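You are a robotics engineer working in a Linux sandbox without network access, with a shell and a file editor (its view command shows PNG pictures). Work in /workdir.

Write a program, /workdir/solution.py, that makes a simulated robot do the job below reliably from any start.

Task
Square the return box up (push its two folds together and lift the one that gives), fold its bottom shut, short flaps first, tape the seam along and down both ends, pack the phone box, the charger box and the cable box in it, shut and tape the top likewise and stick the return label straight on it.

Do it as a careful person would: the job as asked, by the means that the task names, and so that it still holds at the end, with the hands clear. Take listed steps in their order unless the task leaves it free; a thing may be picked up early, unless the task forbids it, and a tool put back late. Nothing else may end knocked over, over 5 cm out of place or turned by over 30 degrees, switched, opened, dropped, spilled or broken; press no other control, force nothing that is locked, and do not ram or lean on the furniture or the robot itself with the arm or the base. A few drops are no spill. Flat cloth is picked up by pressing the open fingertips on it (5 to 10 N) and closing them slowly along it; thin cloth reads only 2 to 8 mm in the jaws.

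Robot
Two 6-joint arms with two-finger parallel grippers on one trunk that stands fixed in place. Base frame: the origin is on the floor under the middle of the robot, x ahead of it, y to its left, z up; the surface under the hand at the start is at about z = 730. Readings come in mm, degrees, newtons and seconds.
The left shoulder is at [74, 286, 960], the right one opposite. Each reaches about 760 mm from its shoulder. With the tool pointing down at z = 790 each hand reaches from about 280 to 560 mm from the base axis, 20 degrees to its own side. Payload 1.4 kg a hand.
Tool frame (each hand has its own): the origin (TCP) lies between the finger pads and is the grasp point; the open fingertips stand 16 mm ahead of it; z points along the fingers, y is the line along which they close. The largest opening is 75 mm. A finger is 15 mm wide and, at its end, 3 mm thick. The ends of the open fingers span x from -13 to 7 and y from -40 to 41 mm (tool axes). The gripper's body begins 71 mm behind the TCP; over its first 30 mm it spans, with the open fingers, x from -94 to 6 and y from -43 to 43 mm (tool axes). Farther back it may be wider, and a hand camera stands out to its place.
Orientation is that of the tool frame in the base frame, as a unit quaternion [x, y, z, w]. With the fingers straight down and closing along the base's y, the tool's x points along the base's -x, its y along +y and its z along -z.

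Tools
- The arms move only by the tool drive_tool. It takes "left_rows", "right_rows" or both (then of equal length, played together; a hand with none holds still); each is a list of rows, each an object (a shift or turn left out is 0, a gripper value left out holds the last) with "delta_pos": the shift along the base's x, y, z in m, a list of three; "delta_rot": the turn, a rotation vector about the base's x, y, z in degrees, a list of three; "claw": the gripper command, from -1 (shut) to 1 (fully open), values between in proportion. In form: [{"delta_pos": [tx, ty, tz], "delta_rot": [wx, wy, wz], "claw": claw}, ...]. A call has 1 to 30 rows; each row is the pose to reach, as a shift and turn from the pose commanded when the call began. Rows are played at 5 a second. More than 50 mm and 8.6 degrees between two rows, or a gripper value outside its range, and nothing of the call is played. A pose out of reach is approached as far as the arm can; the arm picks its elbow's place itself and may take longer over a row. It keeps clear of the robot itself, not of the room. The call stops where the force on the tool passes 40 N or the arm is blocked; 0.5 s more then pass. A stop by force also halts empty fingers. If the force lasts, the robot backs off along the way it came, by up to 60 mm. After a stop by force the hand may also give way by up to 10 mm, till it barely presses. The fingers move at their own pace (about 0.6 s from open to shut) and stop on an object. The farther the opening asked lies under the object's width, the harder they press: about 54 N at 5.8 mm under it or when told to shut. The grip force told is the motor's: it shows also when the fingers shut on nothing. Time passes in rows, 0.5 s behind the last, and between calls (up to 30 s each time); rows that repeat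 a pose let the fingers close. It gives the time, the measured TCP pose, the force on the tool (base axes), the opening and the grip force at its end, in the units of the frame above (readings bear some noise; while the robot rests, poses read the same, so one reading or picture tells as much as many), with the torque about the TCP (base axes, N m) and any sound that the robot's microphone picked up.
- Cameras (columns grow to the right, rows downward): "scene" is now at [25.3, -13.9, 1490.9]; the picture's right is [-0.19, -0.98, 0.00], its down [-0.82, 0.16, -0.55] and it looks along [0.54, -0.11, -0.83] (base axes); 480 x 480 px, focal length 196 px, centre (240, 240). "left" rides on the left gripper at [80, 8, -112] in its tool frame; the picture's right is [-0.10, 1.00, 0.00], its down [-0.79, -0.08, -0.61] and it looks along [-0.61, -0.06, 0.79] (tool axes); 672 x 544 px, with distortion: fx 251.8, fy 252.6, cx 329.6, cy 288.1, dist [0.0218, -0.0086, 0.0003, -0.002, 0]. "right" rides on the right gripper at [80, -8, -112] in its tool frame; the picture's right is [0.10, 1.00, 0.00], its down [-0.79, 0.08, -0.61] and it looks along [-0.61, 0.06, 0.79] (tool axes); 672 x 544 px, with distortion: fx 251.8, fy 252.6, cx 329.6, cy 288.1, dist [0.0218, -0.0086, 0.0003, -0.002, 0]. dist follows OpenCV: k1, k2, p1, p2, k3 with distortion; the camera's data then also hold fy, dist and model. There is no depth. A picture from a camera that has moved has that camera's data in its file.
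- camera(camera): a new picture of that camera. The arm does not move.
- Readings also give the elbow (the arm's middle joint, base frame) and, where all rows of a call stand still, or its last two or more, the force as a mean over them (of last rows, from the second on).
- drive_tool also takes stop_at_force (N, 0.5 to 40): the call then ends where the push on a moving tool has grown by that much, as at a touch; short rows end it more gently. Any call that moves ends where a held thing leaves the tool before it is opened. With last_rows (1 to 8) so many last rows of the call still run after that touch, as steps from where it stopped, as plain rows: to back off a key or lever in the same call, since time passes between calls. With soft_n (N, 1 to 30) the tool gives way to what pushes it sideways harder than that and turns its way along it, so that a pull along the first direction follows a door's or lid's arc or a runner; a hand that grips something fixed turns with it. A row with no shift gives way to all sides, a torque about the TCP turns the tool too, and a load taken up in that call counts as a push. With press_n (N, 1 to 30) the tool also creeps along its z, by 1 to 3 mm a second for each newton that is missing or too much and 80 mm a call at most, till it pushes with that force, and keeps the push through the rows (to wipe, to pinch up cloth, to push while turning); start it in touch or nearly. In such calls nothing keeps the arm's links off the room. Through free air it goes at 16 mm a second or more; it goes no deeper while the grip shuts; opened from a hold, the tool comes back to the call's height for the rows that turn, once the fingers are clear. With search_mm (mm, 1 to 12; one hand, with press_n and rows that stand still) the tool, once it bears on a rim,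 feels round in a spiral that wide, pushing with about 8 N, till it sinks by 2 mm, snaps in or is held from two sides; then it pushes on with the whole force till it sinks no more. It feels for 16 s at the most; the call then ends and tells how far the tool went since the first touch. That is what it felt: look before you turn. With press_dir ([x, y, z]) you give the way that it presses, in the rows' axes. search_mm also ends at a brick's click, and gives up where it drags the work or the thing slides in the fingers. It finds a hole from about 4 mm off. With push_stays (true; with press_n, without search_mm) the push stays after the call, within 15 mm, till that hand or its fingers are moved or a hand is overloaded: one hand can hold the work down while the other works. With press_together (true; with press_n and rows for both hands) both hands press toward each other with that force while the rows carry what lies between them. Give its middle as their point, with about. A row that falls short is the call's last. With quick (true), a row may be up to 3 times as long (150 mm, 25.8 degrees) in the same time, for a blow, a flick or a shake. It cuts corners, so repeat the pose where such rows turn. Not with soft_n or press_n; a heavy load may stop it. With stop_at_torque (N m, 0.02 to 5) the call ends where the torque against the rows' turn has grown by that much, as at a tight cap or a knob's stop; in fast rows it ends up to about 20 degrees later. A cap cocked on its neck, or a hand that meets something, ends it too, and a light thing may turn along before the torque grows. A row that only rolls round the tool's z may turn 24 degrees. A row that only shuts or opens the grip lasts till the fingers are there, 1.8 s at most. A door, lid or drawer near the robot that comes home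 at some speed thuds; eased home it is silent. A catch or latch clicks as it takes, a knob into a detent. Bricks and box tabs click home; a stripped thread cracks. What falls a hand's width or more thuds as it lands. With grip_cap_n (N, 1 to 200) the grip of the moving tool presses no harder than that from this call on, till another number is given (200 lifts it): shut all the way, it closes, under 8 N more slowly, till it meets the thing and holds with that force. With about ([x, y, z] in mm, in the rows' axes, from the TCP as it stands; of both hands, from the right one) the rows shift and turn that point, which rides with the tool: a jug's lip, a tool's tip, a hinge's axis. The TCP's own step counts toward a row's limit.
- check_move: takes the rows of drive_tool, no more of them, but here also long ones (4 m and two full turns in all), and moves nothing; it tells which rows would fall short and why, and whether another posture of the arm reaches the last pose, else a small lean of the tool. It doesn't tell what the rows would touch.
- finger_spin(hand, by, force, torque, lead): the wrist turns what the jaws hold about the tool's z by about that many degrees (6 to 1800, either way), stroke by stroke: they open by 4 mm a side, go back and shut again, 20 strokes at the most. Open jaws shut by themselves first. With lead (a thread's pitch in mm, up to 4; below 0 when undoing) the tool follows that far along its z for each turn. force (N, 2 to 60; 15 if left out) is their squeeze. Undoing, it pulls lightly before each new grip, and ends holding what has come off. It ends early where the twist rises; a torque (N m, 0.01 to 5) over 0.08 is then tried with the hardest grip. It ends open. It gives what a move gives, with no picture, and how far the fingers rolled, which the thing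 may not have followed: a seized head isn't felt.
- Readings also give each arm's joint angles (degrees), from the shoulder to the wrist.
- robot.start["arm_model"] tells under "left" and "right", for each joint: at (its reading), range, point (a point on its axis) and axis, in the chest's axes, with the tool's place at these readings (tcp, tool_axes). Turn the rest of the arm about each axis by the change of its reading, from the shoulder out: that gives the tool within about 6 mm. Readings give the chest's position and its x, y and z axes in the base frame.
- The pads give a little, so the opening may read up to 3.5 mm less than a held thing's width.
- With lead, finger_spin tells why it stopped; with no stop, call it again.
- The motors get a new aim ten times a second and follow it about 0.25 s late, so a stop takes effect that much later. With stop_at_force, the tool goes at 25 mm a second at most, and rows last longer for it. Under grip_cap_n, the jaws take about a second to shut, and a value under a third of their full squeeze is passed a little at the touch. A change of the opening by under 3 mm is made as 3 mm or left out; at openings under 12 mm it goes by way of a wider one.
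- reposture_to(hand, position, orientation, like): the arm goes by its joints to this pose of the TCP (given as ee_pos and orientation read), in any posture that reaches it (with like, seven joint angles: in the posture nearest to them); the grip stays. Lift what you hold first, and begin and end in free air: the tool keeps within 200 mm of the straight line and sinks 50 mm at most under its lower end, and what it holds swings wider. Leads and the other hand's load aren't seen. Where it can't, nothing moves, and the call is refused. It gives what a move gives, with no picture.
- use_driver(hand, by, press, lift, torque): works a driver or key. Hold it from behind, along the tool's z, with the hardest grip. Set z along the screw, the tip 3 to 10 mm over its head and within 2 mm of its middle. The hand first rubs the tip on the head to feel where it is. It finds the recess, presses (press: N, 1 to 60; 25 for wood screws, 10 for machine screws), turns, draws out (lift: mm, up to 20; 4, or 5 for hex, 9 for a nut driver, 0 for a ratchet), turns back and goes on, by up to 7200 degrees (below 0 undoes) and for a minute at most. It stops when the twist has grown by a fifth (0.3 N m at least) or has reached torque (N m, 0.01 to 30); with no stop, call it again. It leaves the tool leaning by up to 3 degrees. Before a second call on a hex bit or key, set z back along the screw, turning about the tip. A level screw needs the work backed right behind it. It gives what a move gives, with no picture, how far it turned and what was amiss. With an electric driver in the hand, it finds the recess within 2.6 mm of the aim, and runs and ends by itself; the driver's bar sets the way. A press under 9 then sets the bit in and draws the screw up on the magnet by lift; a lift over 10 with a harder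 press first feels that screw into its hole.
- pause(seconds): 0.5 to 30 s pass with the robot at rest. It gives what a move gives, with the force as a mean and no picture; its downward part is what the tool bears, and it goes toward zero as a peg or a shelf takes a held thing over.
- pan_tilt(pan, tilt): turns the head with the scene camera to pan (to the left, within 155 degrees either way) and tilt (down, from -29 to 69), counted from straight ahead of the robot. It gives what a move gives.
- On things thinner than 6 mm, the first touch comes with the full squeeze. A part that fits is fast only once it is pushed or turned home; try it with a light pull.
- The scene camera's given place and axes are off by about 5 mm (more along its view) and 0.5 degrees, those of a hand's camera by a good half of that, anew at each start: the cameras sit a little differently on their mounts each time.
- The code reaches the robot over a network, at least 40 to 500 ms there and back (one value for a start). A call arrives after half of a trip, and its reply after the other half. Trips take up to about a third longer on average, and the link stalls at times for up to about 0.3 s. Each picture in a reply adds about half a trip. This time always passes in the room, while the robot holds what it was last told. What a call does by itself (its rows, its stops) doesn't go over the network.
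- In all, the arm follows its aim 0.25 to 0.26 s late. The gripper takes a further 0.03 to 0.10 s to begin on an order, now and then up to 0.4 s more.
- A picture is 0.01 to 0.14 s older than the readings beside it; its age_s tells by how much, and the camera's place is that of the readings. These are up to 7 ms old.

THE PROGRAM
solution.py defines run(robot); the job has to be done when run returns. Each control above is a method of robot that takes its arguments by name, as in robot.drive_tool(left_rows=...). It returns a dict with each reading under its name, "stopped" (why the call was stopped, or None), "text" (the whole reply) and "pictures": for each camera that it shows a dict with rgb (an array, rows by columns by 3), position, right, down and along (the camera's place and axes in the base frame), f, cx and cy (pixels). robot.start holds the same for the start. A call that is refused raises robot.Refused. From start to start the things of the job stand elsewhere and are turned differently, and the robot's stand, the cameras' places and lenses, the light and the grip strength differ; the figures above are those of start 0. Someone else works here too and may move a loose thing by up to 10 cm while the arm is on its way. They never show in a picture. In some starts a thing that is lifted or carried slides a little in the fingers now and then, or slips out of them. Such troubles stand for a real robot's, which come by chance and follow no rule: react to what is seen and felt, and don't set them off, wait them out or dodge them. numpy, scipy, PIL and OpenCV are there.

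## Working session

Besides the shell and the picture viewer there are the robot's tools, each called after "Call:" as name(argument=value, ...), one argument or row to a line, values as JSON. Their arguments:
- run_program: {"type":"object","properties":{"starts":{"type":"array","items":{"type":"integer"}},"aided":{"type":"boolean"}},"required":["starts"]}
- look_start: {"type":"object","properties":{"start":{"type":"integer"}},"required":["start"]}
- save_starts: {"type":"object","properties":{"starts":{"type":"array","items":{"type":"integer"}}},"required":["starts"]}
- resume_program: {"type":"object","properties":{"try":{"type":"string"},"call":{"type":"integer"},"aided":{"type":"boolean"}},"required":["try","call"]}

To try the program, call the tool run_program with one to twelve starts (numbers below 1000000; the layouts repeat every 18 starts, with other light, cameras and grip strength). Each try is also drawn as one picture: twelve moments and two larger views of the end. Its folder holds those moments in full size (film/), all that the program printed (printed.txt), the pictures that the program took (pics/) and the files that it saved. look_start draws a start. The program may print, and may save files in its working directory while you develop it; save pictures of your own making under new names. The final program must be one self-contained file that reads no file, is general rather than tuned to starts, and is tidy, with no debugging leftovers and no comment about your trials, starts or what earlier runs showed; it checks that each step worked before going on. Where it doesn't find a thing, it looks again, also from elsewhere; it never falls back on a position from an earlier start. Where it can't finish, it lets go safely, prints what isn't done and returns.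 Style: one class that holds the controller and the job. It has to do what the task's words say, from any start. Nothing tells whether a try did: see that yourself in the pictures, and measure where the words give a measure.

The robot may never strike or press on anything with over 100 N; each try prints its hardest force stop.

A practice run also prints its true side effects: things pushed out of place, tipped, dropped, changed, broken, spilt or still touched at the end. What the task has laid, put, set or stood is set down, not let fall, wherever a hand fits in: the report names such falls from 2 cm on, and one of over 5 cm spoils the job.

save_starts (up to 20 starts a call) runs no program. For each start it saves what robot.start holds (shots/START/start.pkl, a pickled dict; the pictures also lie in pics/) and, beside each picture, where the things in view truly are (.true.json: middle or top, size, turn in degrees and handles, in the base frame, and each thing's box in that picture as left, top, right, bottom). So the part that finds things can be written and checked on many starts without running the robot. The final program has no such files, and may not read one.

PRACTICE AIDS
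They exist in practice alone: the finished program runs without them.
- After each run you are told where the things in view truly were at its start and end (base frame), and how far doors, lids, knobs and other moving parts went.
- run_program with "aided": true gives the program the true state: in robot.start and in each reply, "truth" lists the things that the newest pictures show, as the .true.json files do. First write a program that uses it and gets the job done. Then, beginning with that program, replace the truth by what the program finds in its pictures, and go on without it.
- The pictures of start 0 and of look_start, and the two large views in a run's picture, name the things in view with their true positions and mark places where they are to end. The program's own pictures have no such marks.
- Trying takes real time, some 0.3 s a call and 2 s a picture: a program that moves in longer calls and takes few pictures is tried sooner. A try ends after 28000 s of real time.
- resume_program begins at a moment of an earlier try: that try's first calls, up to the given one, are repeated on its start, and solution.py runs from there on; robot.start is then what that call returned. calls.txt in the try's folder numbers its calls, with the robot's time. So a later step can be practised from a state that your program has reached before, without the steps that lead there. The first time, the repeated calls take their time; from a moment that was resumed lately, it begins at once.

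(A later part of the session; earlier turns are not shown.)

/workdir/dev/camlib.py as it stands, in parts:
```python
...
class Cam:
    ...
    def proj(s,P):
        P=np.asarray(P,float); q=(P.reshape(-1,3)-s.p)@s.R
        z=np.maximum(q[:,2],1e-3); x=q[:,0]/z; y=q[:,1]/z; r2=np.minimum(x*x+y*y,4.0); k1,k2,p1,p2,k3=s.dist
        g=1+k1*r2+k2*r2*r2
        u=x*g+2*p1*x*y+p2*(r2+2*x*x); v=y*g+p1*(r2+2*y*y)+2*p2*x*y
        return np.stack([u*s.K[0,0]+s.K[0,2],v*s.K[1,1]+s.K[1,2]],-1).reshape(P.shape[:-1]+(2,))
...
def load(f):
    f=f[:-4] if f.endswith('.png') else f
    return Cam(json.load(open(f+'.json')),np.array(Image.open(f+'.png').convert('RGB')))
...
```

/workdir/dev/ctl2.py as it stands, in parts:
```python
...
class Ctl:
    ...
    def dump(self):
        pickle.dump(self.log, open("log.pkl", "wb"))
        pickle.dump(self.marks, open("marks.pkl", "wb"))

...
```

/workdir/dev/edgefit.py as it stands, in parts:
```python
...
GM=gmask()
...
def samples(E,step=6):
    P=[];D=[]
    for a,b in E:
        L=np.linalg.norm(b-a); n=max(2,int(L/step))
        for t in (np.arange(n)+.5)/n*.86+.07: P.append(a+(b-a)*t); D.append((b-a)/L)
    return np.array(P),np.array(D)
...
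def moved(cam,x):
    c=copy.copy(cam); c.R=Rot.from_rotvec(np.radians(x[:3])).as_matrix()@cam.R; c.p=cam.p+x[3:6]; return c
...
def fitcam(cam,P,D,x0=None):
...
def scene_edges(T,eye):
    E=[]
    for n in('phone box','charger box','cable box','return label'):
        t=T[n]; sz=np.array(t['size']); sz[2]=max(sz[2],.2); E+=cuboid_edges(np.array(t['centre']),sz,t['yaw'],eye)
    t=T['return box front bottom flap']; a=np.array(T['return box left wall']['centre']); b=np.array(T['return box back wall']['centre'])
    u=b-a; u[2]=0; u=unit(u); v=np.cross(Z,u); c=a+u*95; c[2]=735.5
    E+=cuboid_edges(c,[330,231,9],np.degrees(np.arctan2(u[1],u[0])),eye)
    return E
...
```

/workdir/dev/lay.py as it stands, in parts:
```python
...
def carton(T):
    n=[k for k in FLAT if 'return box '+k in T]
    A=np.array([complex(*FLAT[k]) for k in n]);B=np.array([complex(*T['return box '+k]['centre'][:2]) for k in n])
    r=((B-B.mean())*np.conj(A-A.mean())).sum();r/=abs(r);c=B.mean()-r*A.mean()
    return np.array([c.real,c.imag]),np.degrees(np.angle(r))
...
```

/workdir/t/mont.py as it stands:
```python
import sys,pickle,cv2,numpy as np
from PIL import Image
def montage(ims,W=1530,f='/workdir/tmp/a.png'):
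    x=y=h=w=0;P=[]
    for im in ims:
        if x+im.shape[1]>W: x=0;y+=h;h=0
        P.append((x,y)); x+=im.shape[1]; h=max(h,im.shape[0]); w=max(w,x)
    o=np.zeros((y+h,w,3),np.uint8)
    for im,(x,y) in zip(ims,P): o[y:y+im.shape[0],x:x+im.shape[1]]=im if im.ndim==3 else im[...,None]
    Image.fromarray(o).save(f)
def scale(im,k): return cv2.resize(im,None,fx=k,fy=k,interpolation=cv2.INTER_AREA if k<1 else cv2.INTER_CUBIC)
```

Call:
run_program(
  starts=[14,15,16,17],
  aided=true,
)

```text
start 14: the program ran to its end; ended at 123 s after 65 calls; force stops 0; side effects: none; picture: runs/090_start14/film.png
truly, at the start (base frame, mm): return box middle [478.0, -205.0, 732.0], turned -77.0 degrees; phone box middle [526.0, 166.0, 745.0], turned 179.0 degrees; return box inside top [440.0, -214.0, 803.0], turned -77.0 degrees; charger box middle [485.0, 54.0, 747.0], turned 13.0 degrees; cable box middle [318.0, -13.0, 743.0], turned -121.0 degrees; return label middle [625.0, -10.0, 805.0], turned -90.0 degrees; return box left bottom flap middle [397.0, -198.0, 738.0], turned to 0.0 degrees (shut 90.0, open 0.0); return box front bottom flap middle [399.0, -223.0, 732.0], turned to 0.0 degrees (shut 90.0, open 0.0); return box left wall middle [473.0, -181.0, 738.0], turned to 2.0 degrees (shut 90.0, open 0.0); return box back bottom flap middle [430.0, -360.0, 741.0], turned to 0.0 degrees (shut 90.0, open 0.0); return box back wall middle [509.0, -342.0, 741.0], turned to 178.0 degrees (shut 90.0, open 0.0); return box left top flap middle [548.0, -163.0, 738.0], turned to 0.0 degrees (shut 90.0, open 0.0); return box front top flap middle [557.0, -187.0, 732.0], turned to 0.0 degrees (shut 90.0, open 0.0); return box back top flap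 middle [589.0, -324.0, 741.0], turned to 0.0 degrees (shut 90.0, open 0.0); label feeder middle [651.0, -10.0, 767.0], turned -90.0 degrees
truly, at the end (base frame, mm): return box middle [478.0, -205.0, 732.0], turned -77.0 degrees; phone box middle [526.0, 166.0, 745.0], turned 179.0 degrees; return box inside top [440.0, -214.0, 803.0], turned -77.0 degrees; charger box middle [485.0, 54.0, 747.0], turned 13.0 degrees; cable box middle [318.0, -13.0, 743.0], turned -121.0 degrees; return label middle [625.0, -10.0, 805.0], turned -90.0 degrees; return box back bottom flap middle [430.0, -360.0, 741.0], turned to 0.0 degrees (shut 90.0, open 0.0); red tape gun middle [508.0, -627.0, 759.0], turned 20.0 degrees; return box back wall middle [509.0, -342.0, 741.0], turned to 178.0 degrees (shut 90.0, open 0.0)
truly, parts that move: return box left bottom flap turns from 90 (shut) to 0 (open) degrees: 0 at the start, 0 to 0 on the way, 0 at the end; return box front bottom flap turns from 90 (shut) to 0 (open) degrees: 0 at the start, 0 to 0 on the way, 0 at the end; return box left wall turns from 90 (shut) to 0 (open) degrees: 2 at the start, 2 to 2 on the way, 2 at the end; return box back bottom flap turns from 90 (shut) to 0 (open) degrees: 0 at the start, 0 to 0 on the way, 0 at the end; return box back wall turns from 90 (shut) to 0 (open) degrees: 178 at the start, 178 to 178 on the way, 178 at the end; return box left top flap turns from 90 (shut) to 0 (open) degrees: 0 at the start, 0 to 0 on the way, 0 at the end; return box front top flap turns from 90 (shut) to 0 (open) degrees: 0 at the start, 0 to 0 on the way, 0 at the end; return box back top flap turns from 90 (shut) to 0 (open) degrees: 0 at the start, 0 to 0 on the way, 0 at the end
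122.7 ['stopped', 'text', 'taken', 'truth', 'pictures']

start 15: the program ran to its end; ended at 133 s after 65 calls; force stops 0; side effects: none; picture: runs/090_start15/film.png
truly, at the start (base frame, mm): phone box middle [358.0, 136.0, 745.0], turned 39.0 degrees; return box inside top [514.0, -229.0, 803.0], turned -172.0 degrees; charger box middle [371.0, -51.0, 747.0], turned -147.0 degrees; cable box middle [502.0, -25.0, 743.0], turned -99.0 degrees; return label middle [607.0, 43.0, 805.0], turned -82.0 degrees; return box back wall middle [381.0, -287.0, 741.0], turned to 178.0 degrees (shut 90.0, open 0.0); return box back bottom flap middle [370.0, -206.0, 741.0], turned to 0.0 degrees (shut 90.0, open 0.0); return box back top flap middle [392.0, -367.0, 741.0], turned to 0.0 degrees (shut 90.0, open 0.0); return box front bottom flap middle [508.0, -187.0, 732.0], turned to 0.0 degrees (shut 90.0, open 0.0); return box left bottom flap middle [534.0, -188.0, 738.0], turned to 0.0 degrees (shut 90.0, open 0.0); return box left wall middle [544.0, -264.0, 738.0], turned to 2.0 degrees (shut 90.0, open 0.0); return box front top flap middle [531.0, -348.0, 732.0], turned to 0.0 degrees (shut 90.0, open 0.0); return box left top flap middle [555.0, -341.0, 738.0], turned to 0.0 degrees (shut 90.0, open 0.0); red tape gun middle [502.0, -595.0, 759.0], turned 35.0 degrees; label feeder middle [633.0, 46.0, 767.0], turned -82.0 degrees; box leaflet middle [795.0, -344.0, 863.0], turned -90.0 degrees
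truly, at the end (base frame, mm): phone box middle [358.0, 136.0, 745.0], turned 39.0 degrees; return box inside top [514.0, -229.0, 803.0], turned -172.0 degrees; charger box middle [371.0, -51.0, 747.0], turned -147.0 degrees; cable box middle [502.0, -25.0, 743.0], turned -99.0 degrees; return label middle [607.0, 43.0, 805.0], turned -82.0 degrees; return box back top flap middle [392.0, -367.0, 741.0], turned to 0.0 degrees (shut 90.0, open 0.0); red tape gun middle [502.0, -595.0, 759.0], turned 35.0 degrees; return box back wall middle [381.0, -287.0, 741.0], turned to 178.0 degrees (shut 90.0, open 0.0)
truly, parts that move: return box back wall turns from 90 (shut) to 0 (open) degrees: 178 at the start, 178 to 178 on the way, 178 at the end; return box back bottom flap turns from 90 (shut) to 0 (open) degrees: 0 at the start, 0 to 0 on the way, 0 at the end; return box back top flap turns from 90 (shut) to 0 (open) degrees: 0 at the start, 0 to 0 on the way, 0 at the end; return box front bottom flap turns from 90 (shut) to 0 (open) degrees: 0 at the start, 0 to 0 on the way, 0 at the end; return box left bottom flap turns from 90 (shut) to 0 (open) degrees: 0 at the start, 0 to 0 on the way, 0 at the end; return box left wall turns from 90 (shut) to 0 (open) degrees: 2 at the start, 2 to 2 on the way, 2 at the end; return box front top flap turns from 90 (shut) to 0 (open) degrees: 0 at the start, 0 to 0 on the way, 0 at the end; return box left top flap turns from 90 (shut) to 0 (open) degrees: 0 at the start, 0 to 0 on the way, 0 at the end
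132.3 ['stopped', 'text', 'taken', 'truth', 'pictures']

start 16: the program ran to its end; ended at 138 s after 65 calls; force stops 0; side effects: none; picture: runs/090_start16/film.png
truly, at the start (base frame, mm): return box middle [408.0, -171.0, 732.0], turned -113.0 degrees; phone box middle [578.0, 235.0, 745.0], turned 169.0 degrees; return box inside top [372.0, -155.0, 803.0], turned -113.0 degrees; charger box middle [325.0, 37.0, 747.0], turned 95.0 degrees; cable box middle [493.0, 99.0, 743.0], turned -61.0 degrees; return label middle [649.0, 60.0, 805.0], turned -87.0 degrees; return box left bottom flap middle [347.0, -117.0, 738.0], turned to 0.0 degrees (shut 90.0, open 0.0); return box front bottom flap middle [334.0, -139.0, 732.0], turned to 0.0 degrees (shut 90.0, open 0.0); return box back bottom flap middle [278.0, -267.0, 741.0], turned to 0.0 degrees (shut 90.0, open 0.0); return box left wall middle [418.0, -148.0, 738.0], turned to 2.0 degrees (shut 90.0, open 0.0); return box back wall middle [353.0, -299.0, 741.0], turned to 178.0 degrees (shut 90.0, open 0.0); return box left top flap middle [489.0, -178.0, 738.0], turned to 0.0 degrees (shut 90.0, open 0.0); return box front top flap middle [483.0, -203.0, 732.0], turned to 0.0 degrees (shut 90.0, open 0.0); return box back top flap middle [428.0, -331.0, 741.0], turned to 0.0 degrees (shut 90.0, open 0.0); red tape gun middle [514.0, -455.0, 759.0], turned 24.0 degrees
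truly, at the end (base frame, mm): return box middle [408.0, -171.0, 732.0], turned -113.0 degrees; phone box middle [578.0, 235.0, 745.0], turned 169.0 degrees; return box inside top [372.0, -155.0, 803.0], turned -113.0 degrees; charger box middle [325.0, 37.0, 747.0], turned 95.0 degrees; cable box middle [493.0, 99.0, 743.0], turned -61.0 degrees; return label middle [649.0, 60.0, 805.0], turned -87.0 degrees; red tape gun middle [514.0, -455.0, 759.0], turned 24.0 degrees; return box back top flap middle [428.0, -331.0, 741.0], turned to 0.0 degrees (shut 90.0, open 0.0); return box back wall middle [353.0, -299.0, 741.0], turned to 178.0 degrees (shut 90.0, open 0.0); return box back bottom flap middle [278.0, -267.0, 741.0], turned to 0.0 degrees (shut 90.0, open 0.0)
truly, parts that move: return box left bottom flap turns from 90 (shut) to 0 (open) degrees: 0 at the start, 0 to 0 on the way, 0 at the end; return box front bottom flap turns from 90 (shut) to 0 (open) degrees: 0 at the start, 0 to 0 on the way, 0 at the end; return box back bottom flap turns from 90 (shut) to 0 (open) degrees: 0 at the start, 0 to 0 on the way, 0 at the end; return box left wall turns from 90 (shut) to 0 (open) degrees: 2 at the start, 2 to 2 on the way, 2 at the end; return box back wall turns from 90 (shut) to 0 (open) degrees: 178 at the start, 178 to 178 on the way, 178 at the end; return box left top flap turns from 90 (shut) to 0 (open) degrees: 0 at the start, 0 to 0 on the way, 0 at the end; return box front top flap turns from 90 (shut) to 0 (open) degrees: 0 at the start, 0 to 0 on the way, 0 at the end; return box back top flap turns from 90 (shut) to 0 (open) degrees: 0 at the start, 0 to 0 on the way, 0 at the end
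137.1 ['stopped', 'text', 'taken', 'truth', 'pictures']

start 17: the program ran to its end; ended at 118 s after 65 calls; force stops 0; side effects: none; picture: runs/090_start17/film.png
truly, at the start (base frame, mm): return box middle [497.0, -252.0, 732.0], turned -138.0 degrees; phone box middle [686.0, 121.0, 745.0], turned 141.0 degrees; return box inside top [470.0, -223.0, 803.0], turned -138.0 degrees; charger box middle [473.0, 154.0, 747.0], turned -66.0 degrees; cable box middle [412.0, -73.0, 743.0], turned -89.0 degrees; return label middle [660.0, -27.0, 805.0], turned -92.0 degrees; return box back bottom flap middle [339.0, -287.0, 741.0], turned to 0.0 degrees (shut 90.0, open 0.0); return box back wall middle [393.0, -347.0, 741.0], turned to 178.0 degrees (shut 90.0, open 0.0); return box front bottom flap middle [442.0, -192.0, 732.0], turned to 0.0 degrees (shut 90.0, open 0.0); return box left bottom flap middle [463.0, -178.0, 738.0], turned to 0.0 degrees (shut 90.0, open 0.0); return box back top flap middle [448.0, -407.0, 741.0], turned to 0.0 degrees (shut 90.0, open 0.0); return box left wall middle [515.0, -235.0, 738.0], turned to 2.0 degrees (shut 90.0, open 0.0); return box front top flap middle [552.0, -312.0, 732.0], turned to 0.0 degrees (shut 90.0, open 0.0); return box left top flap middle [567.0, -293.0, 738.0], turned to 0.0 degrees (shut 90.0, open 0.0); red tape gun middle [429.0, -562.0, 759.0], turned -5.0 degrees; box leaflet middle [766.0, -350.0, 863.0], turned -91.0 degrees
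truly, at the end (base frame, mm): phone box middle [686.0, 121.0, 745.0], turned 141.0 degrees; return box inside top [470.0, -223.0, 803.0], turned -138.0 degrees; charger box middle [473.0, 154.0, 747.0], turned -66.0 degrees; cable box middle [412.0, -73.0, 743.0], turned -89.0 degrees; return label middle [660.0, -27.0, 805.0], turned -92.0 degrees; red tape gun middle [429.0, -562.0, 759.0], turned -5.0 degrees; return box back top flap middle [448.0, -407.0, 741.0], turned to 0.0 degrees (shut 90.0, open 0.0); return box back wall middle [393.0, -347.0, 741.0], turned to 178.0 degrees (shut 90.0, open 0.0); return box right bottom flap middle [323.0, -306.0, 734.0], turned to -0.0 degrees (shut 90.0, open 0.0); return box back bottom flap middle [339.0, -287.0, 741.0], turned to 0.0 degrees (shut 90.0, open 0.0)
truly, parts that move: return box back bottom flap turns from 90 (shut) to 0 (open) degrees: 0 at the start, 0 to 0 on the way, 0 at the end; return box back wall turns from 90 (shut) to 0 (open) degrees: 178 at the start, 178 to 178 on the way, 178 at the end; return box front bottom flap turns from 90 (shut) to 0 (open) degrees: 0 at the start, 0 to 0 on the way, 0 at the end; return box left bottom flap turns from 90 (shut) to 0 (open) degrees: 0 at the start, 0 to 0 on the way, 0 at the end; return box back top flap turns from 90 (shut) to 0 (open) degrees: 0 at the start, 0 to 0 on the way, 0 at the end; return box left wall turns from 90 (shut) to 0 (open) degrees: 2 at the start, 2 to 2 on the way, 2 at the end; return box front top flap turns from 90 (shut) to 0 (open) degrees: 0 at the start, 0 to 0 on the way, 0 at the end; return box left top flap turns from 90 (shut) to 0 (open) degrees: 0 at the start, 0 to 0 on the way, 0 at the end
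118.1 ['stopped', 'text', 'taken', 'truth', 'pictures']
```

```bash
cd /workdir/t && cat > data.py <<'EOF'
import pickle,glob,json,numpy as np,sys
sys.path.insert(0,'/workdir/dev')
from lay import carton
def log(s): return pickle.load(open(glob.glob(f'/workdir/runs/0[89][089]_start{s}/log.pkl')[0] if s not in(6,7) else f'/workdir/runs/089_start{s}/log.pkl','rb'))
def truth(L):
    T={}
    for l in L:
        for t in l['truth']: T[t['name']]=t
    c,yaw=carton(T)
    out={'box':np.r_[c,yaw]}
    for k,n in dict(phone='phone box',charger='charger box',cable='cable box',label='return label',feeder='label feeder',gun='red tape gun',leaflet='box leaflet').items():
        if n in T: out[k]=np.r_[T[n]['centre'][:2],T[n]['yaw']]
    return out,T
if __name__=='__main__':
    A={}
    for s in range(18):
        t,T=truth(log(s)); A[s]=t
        print(s,*['%s %s'%(k,t[k].round().astype(int).tolist()) for k in('box','gun','feeder','leaflet') if k in t])
    pickle.dump(A,open('/workdir/tmp/truth.pkl','wb'))
    for n in T:
        if 'return box' not in n: print({k:v for k,v in T[n].items() if k!='box'})
EOF
python3 data.py
python3 -c "
from mont import *;from data import *
L=log(0);M=log(9);N=log(5)
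g=lambda l,a,b,c,d,k:scale(l['pic']['rgb'][::-1,::-1][b:d,a:c],k)
montage([g(L[22],0,280,420,544,1.4),g(L[20],400,150,672,400,1.5),g(L[12],250,150,560,480,1.2),g(L[14],300,300,560,544,1.5),g(L[11],0,180,330,544,1.1),g(L[19],300,150,672,400,1.5)]+[scale(x[0]['pic']['rgb'][110:330,130:420],1.75) for x in(L,M,N)])
"
```

```text
0 box [536, -362, -90] gun [519, -645, 6] feeder [721, -29, -95] leaflet [806, -387, -86]
1 box [321, -227, -122] gun [462, -545, -10] feeder [648, 26, -89] leaflet [763, -352, -89]
2 box [329, -70, -125] gun [539, -512, 33] feeder [708, 87, -92] leaflet [827, -255, -89]
3 box [483, -280, -119] gun [503, -582, -13] feeder [727, -36, -94] leaflet [799, -345, -86]
4 box [351, -142, -82] gun [473, -407, 5] feeder [654, 203, -57] leaflet [768, -137, -85]
5 box [516, -327, -72] gun [530, -660, 28] feeder [681, -45, -90] leaflet [797, -380, -90]
6 box [411, -271, -94] gun [536, -565, 26] feeder [687, 28, -90] leaflet [797, -280, -90]
7 box [485, -278, -106] gun [504, -579, -5] feeder [673, 21, -92] leaflet [776, -274, -89]
8 box [534, -296, -109] gun [528, -596, -8] feeder [674, -16, -107] leaflet [797, -330, -90]
9 box [474, -200, -95] gun [526, -542, 5] feeder [623, 145, -103] leaflet [843, -152, -91]
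10 box [348, -335, -122] feeder [651, -86, -107] leaflet [839, -373, -90]
11 box [447, -229, -98] gun [507, -592, -2] feeder [707, 9, -88] leaflet [778, -292, -88]
12 box [515, -313, -103] gun [545, -623, 9] feeder [666, 23, -65] leaflet [769, -293, -89]
13 box [408, -272, -116] gun [467, -580, -14] feeder [702, 13, -96] leaflet [770, -379, -90]
14 box [494, -273, -77] gun [508, -627, 20] feeder [651, -10, -90] leaflet [827, -315, -92]
15 box [450, -277, -172] gun [502, -595, 35] feeder [633, 46, -82] leaflet [795, -344, -90]
16 box [381, -235, -113] gun [514, -455, 24] feeder [675, 62, -87] leaflet [797, -230, -90]
17 box [445, -299, -138] gun [429, -562, -5] feeder [686, -27, -92] leaflet [766, -350, -91]
{'name': 'phone box', 'centre': [686.0, 121.0, 745.0], 'size': [138.0, 58.0, 30.0], 'yaw': 141.0, 'tilt': 0, 'foot_top_z': [730.0, 760.0]}
{'name': 'charger box', 'centre': [473.0, 154.0, 747.0], 'size': [70.0, 50.0, 34.0], 'yaw': -66.0, 'tilt': 0, 'foot_top_z': [730.0, 764.0]}
{'name': 'cable box', 'centre': [412.0, -73.0, 743.0], 'size': [85.0, 46.0, 26.0], 'yaw': -89.0, 'tilt': 0, 'foot_top_z': [730.0, 756.0]}
{'name': 'return label', 'centre': [660.0, -27.0, 805.0], 'size': [76.0, 114.0, 0.0], 'yaw': -92.0, 'tilt': 0, 'foot_top_z': [804.0, 806.0]}
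{'name': 'red tape gun', 'centre': [429.0, -562.0, 759.0], 'size': [307.0, 125.0, 58.0], 'yaw': -5.0, 'tilt': 0, 'foot_top_z': [730.0, 788.0], 'handles': [[335.0, -571.0, 759.0]]}
{'name': 'label feeder', 'centre': [686.0, -27.0, 767.0], 'size': [120.0, 118.0, 75.0], 'yaw': -92.0, 'tilt': 0, 'foot_top_z': [730.0, 805.0]}
{'name': 'box leaflet', 'centre': [766.0, -350.0, 863.0], 'size': [420.0, 193.0, 265.0], 'yaw': -91.0, 'tilt': 0, 'foot_top_z': [730.0, 995.0]}
```

View /workdir/tmp/a.png

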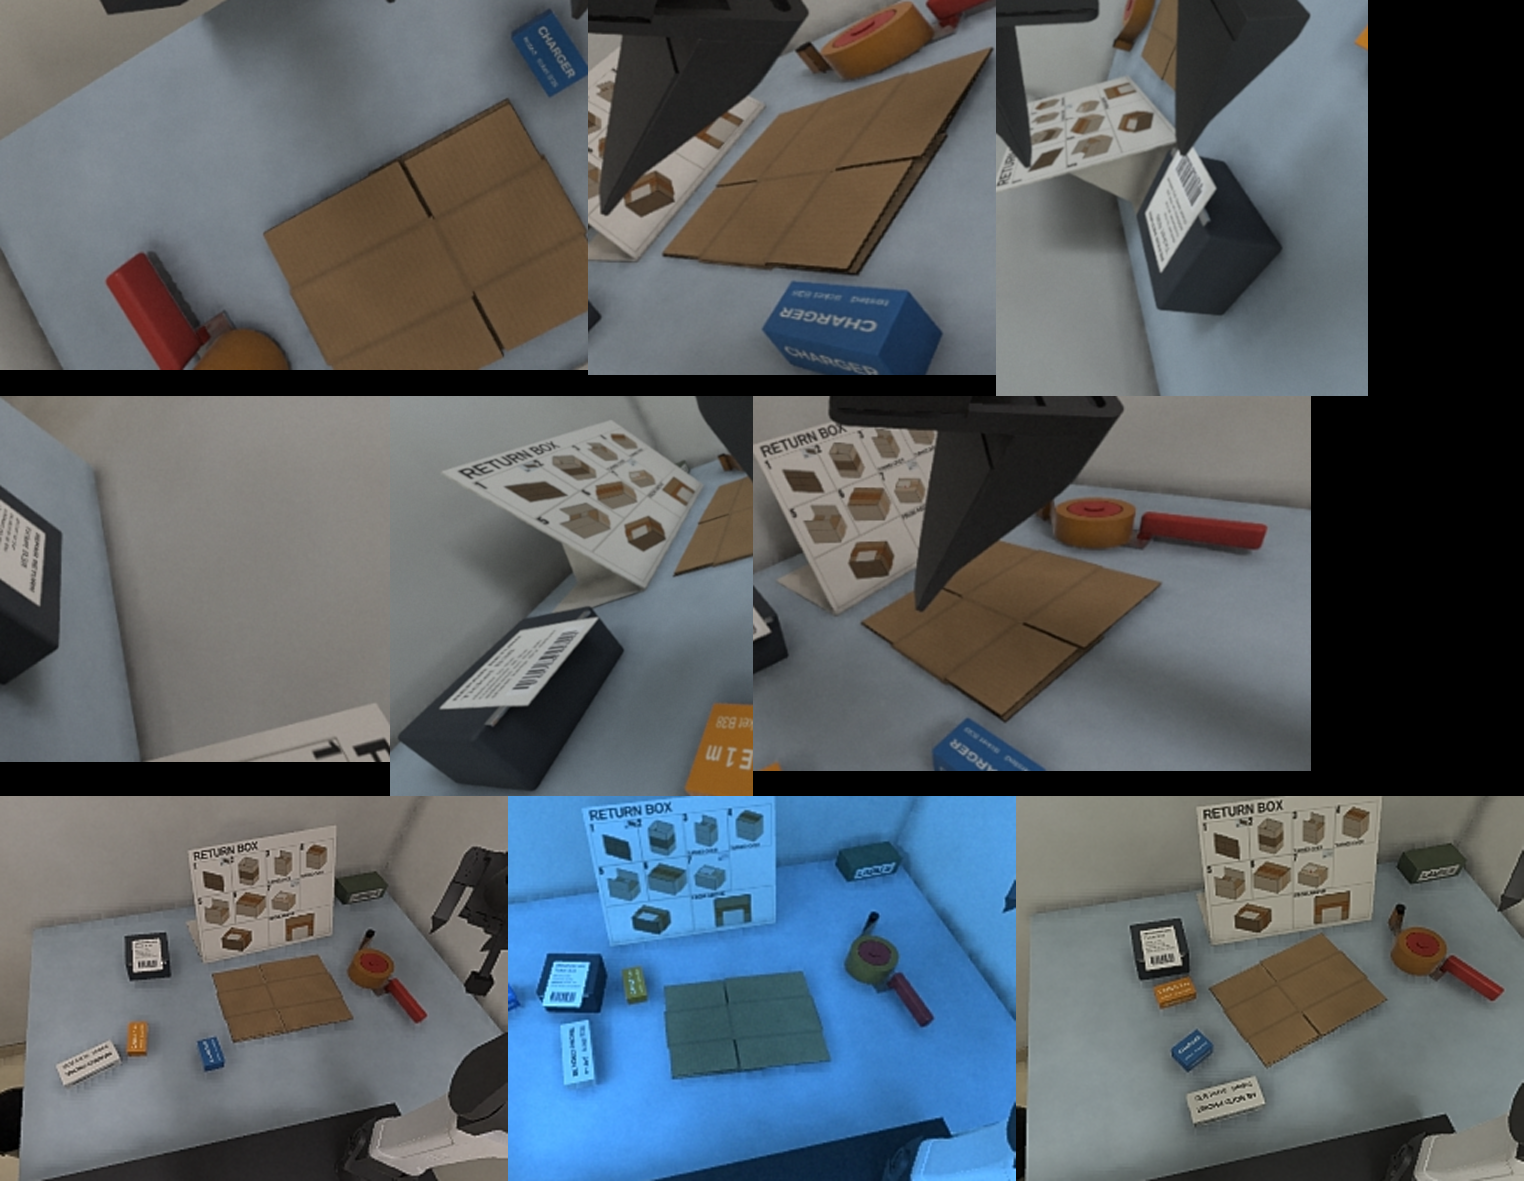

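```bash
cd /workdir/t && cat > col.py <<'EOF'
from data import *
sys.path.insert(0,'/workdir/dev')
from edgefit import *
A=pickle.load(open('/workdir/tmp/truth.pkl','rb'))
S={}
def pts(t,xs,ys,z): 
    return np.array([np.r_[t[:2],z]+rot(Z,t[2])@[x,y,0] for x in xs for y in ys])
l=np.linspace
for s in range(18):
    L=log(s); t,T=truth(L)
    for k in (0,3,6,7,9,17,18,19,22):
        cam=Cam(L[k]['pic'])
        if k:
            P,D=samples(scene_edges(T,cam.p)); x,n,inl,sd,H=fitcam(cam,P,D); cam=moved(cam,x)
            if inl<.7: continue
        def col(P):
            uv=cam.proj(P); h,w=cam.rgb.shape[:2]
            ok=(uv[:,0]>2)&(uv[:,0]<w-3)&(uv[:,1]>2)&(uv[:,1]<h-3)&((P-cam.p)@cam.R[:,2]>30)
            uv=uv[ok].round().astype(int)
            if k: uv=uv[~GM[uv[:,1],uv[:,0]]]
            return cam.rgb[uv[:,1],uv[:,0]].astype(float)+3
        tab=col(pts([0,0,0],l(230,680,20),l(-500,250,30),730)); ref=np.median(tab,0)
        if k in(0,7,19) and s in(0,2,5,9,12): print(s,k,ref,end=' ')
        R=dict(table=tab,card=col(pts(t['box'],l(-140,140,9),l(-95,95,7),741)),phone=col(pts(t['phone'],l(-55,55,9),l(-20,20,7),760)),charger=col(pts(t['charger'],l(-25,25,9),l(-17,17,7),764)),
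          cable=col(pts(t['cable'],l(-32,32,9),l(-15,15,7),756)),label=col(pts(t['label'],l(-30,30,9),l(-45,45,7),805)),feeder=col(pts(t['feeder'],(-50,50),l(-40,40,7),795)))
        if k: R['cside']=col(pts(t['cable'],l(-32,32,9),[23*np.sign((rot(Z,t['cable'][2])@Y)@(cam.p-np.r_[t['cable'][:2],0]))],738)); R['pside']=col(pts(t['phone'],l(-62,62,9),[29*np.sign((rot(Z,t['phone'][2])@Y)@(cam.p-np.r_[t['phone'][:2],0]))],738))
        if 'gun' in t: R.update(handle=col(pts(t['gun'],l(-140,-50,9),(-20,-17,-14),772)),hub=col(pts(t['gun'],l(20,44,4),l(-3,20,4),786)),roll=col(np.array([np.r_[t['gun'][:2],783]+rot(Z,t['gun'][2])@([32,8.5,0]+46*rot(Z,a)@X) for a in range(0,360,30)])))
        for n,c in R.items():
            if len(c)>6:
                f=np.log(c/ref); S.setdefault((n,k>0),[]).append(np.median(np.c_[f[:,0]-f[:,1],f[:,2]-f[:,1],f[:,1]],0))
print()
for k in sorted(S):
    a=np.array(S[k]); print(k,len(a),*[np.percentile(a[:,i],(3,50,97)).round(2) for i in range(3)])
EOF
python3 col.py; python3 -c "
from data import *
for s in (0,1,9):
  L=log(s);p=L[1]['pic'];print(p['position'],p['right'],p['f'],p['cx'],p['cy'],p['dist'],L[0]['pic']['position'],L[0]['pic']['f'],L[0]['now']['chest position'])"
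```

```text
0 0 [116.  120.  125.5] 0 7 [125. 139. 150.] 0 19 [105. 109. 113.] 2 0 [ 99. 110. 124.] 2 7 [104. 117. 130.] 2 19 [103. 105. 111.] 5 0 [111. 119. 119.] 5 7 [113. 120. 120.] 5 19 [110.  110.  106.5] 9 0 [ 63. 134. 210.] 9 7 [109. 111. 116.] 9 19 [86.  87.5 95.5] 12 0 [92. 96. 94.] 12 7 [113. 107. 103.] 12 19 [99. 99. 96.] 
('cable', False) 18 [0.39 0.45 0.49] [-0.9  -0.77 -0.64] [-0.24 -0.14  0.03]
('cable', True) 121 [0.28 0.45 0.5 ] [-1.11 -0.85 -0.59] [-0.36 -0.13  0.17]
('card', False) 18 [0.26 0.29 0.3 ] [-0.4  -0.38 -0.36] [-0.42 -0.36 -0.31]
('card', True) 124 [0.17 0.28 0.3 ] [-0.41 -0.39 -0.36] [-0.47 -0.36 -0.18]
('charger', False) 18 [-0.54 -0.47 -0.37] [0.3  0.34 0.37] [-0.52 -0.4  -0.22]
('charger', True) 121 [-0.71 -0.54 -0.3 ] [0.27 0.36 0.41] [-0.63 -0.39 -0.1 ]
('cside', True) 106 [0.1  0.29 0.44] [-0.74 -0.35 -0.07] [-1.03 -0.47  0.04]
('feeder', False) 18 [-0.08  0.01  0.04] [-0.04  0.01  0.03] [-1.03 -0.86 -0.68]
('feeder', True) 94 [-0.06  0.01  0.06] [-0.07  0.    0.04] [-1.03 -0.87 -0.35]
('handle', False) 17 [0.42 1.01 1.06] [-0.17 -0.12 -0.03] [-1.3  -1.08 -0.54]
('handle', True) 48 [0.41 0.88 1.07] [-0.17 -0.12  0.1 ] [-1.01 -0.87 -0.4 ]
('hub', False) 17 [1.   1.05 1.11] [-0.21 -0.18 -0.14] [-1.24 -1.13 -1.05]
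('hub', True) 44 [0.62 0.83 0.99] [-0.21 -0.15  0.07] [-1.06 -0.8  -0.66]
('label', False) 18 [0.05 0.09 0.13] [-0.17 -0.08 -0.06] [0.29 0.38 0.49]
('label', True) 101 [0.02 0.08 0.1 ] [-0.1  -0.08 -0.05] [0.14 0.35 0.53]
('phone', False) 18 [0.05 0.09 0.12] [-0.15 -0.09 -0.07] [0.26 0.4  0.48]
('phone', True) 117 [-0.04  0.08  0.1 ] [-0.11 -0.09 -0.05] [-0.41  0.34  0.61]
('pside', True) 95 [-0.08  0.02  0.08] [-0.11 -0.05 -0.  ] [-0.96 -0.28  0.34]
('roll', False) 17 [0.43 0.47 0.51] [-0.68 -0.56 -0.37] [-0.74 -0.57 -0.47]
('roll', True) 43 [0.25 0.37 0.45] [-0.68 -0.4  -0.25] [-0.52 -0.37 -0.22]
('table', False) 18 [-0.03 -0.    0.01] [-0.01 -0.    0.01] [-0.  0.  0.]
('table', True) 133 [-0.1  -0.01  0.  ] [-0.02 -0.    0.01] [-0.  0.  0.]
[ 557.7  495.8 1119.7] [0.4601 0.16   0.8734] 251.8 329.6 288.1 [ 0.0218 -0.0086  0.0003 -0.002   0.    ] [  23.1  -14.8 1488.8] 196.1 [-0.0, 0.1, 960.0]
[ 557.5  497.4 1118.8] [0.4641 0.1599 0.8712] 251.8 329.6 288.1 [ 0.0218 -0.0086  0.0003 -0.002   0.    ] [  23.1  -14.8 1488.9] 203.0 [-0.1, 0.1, 960.0]
[ 558.5  496.6 1118.7] [0.4613 0.1578 0.8731] 251.8 329.6 288.1 [ 0.0218 -0.0086  0.0003 -0.002   0.    ] [  23.3  -14.6 1489. ] 235.4 [-0.0, 0.2, 959.7]
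```

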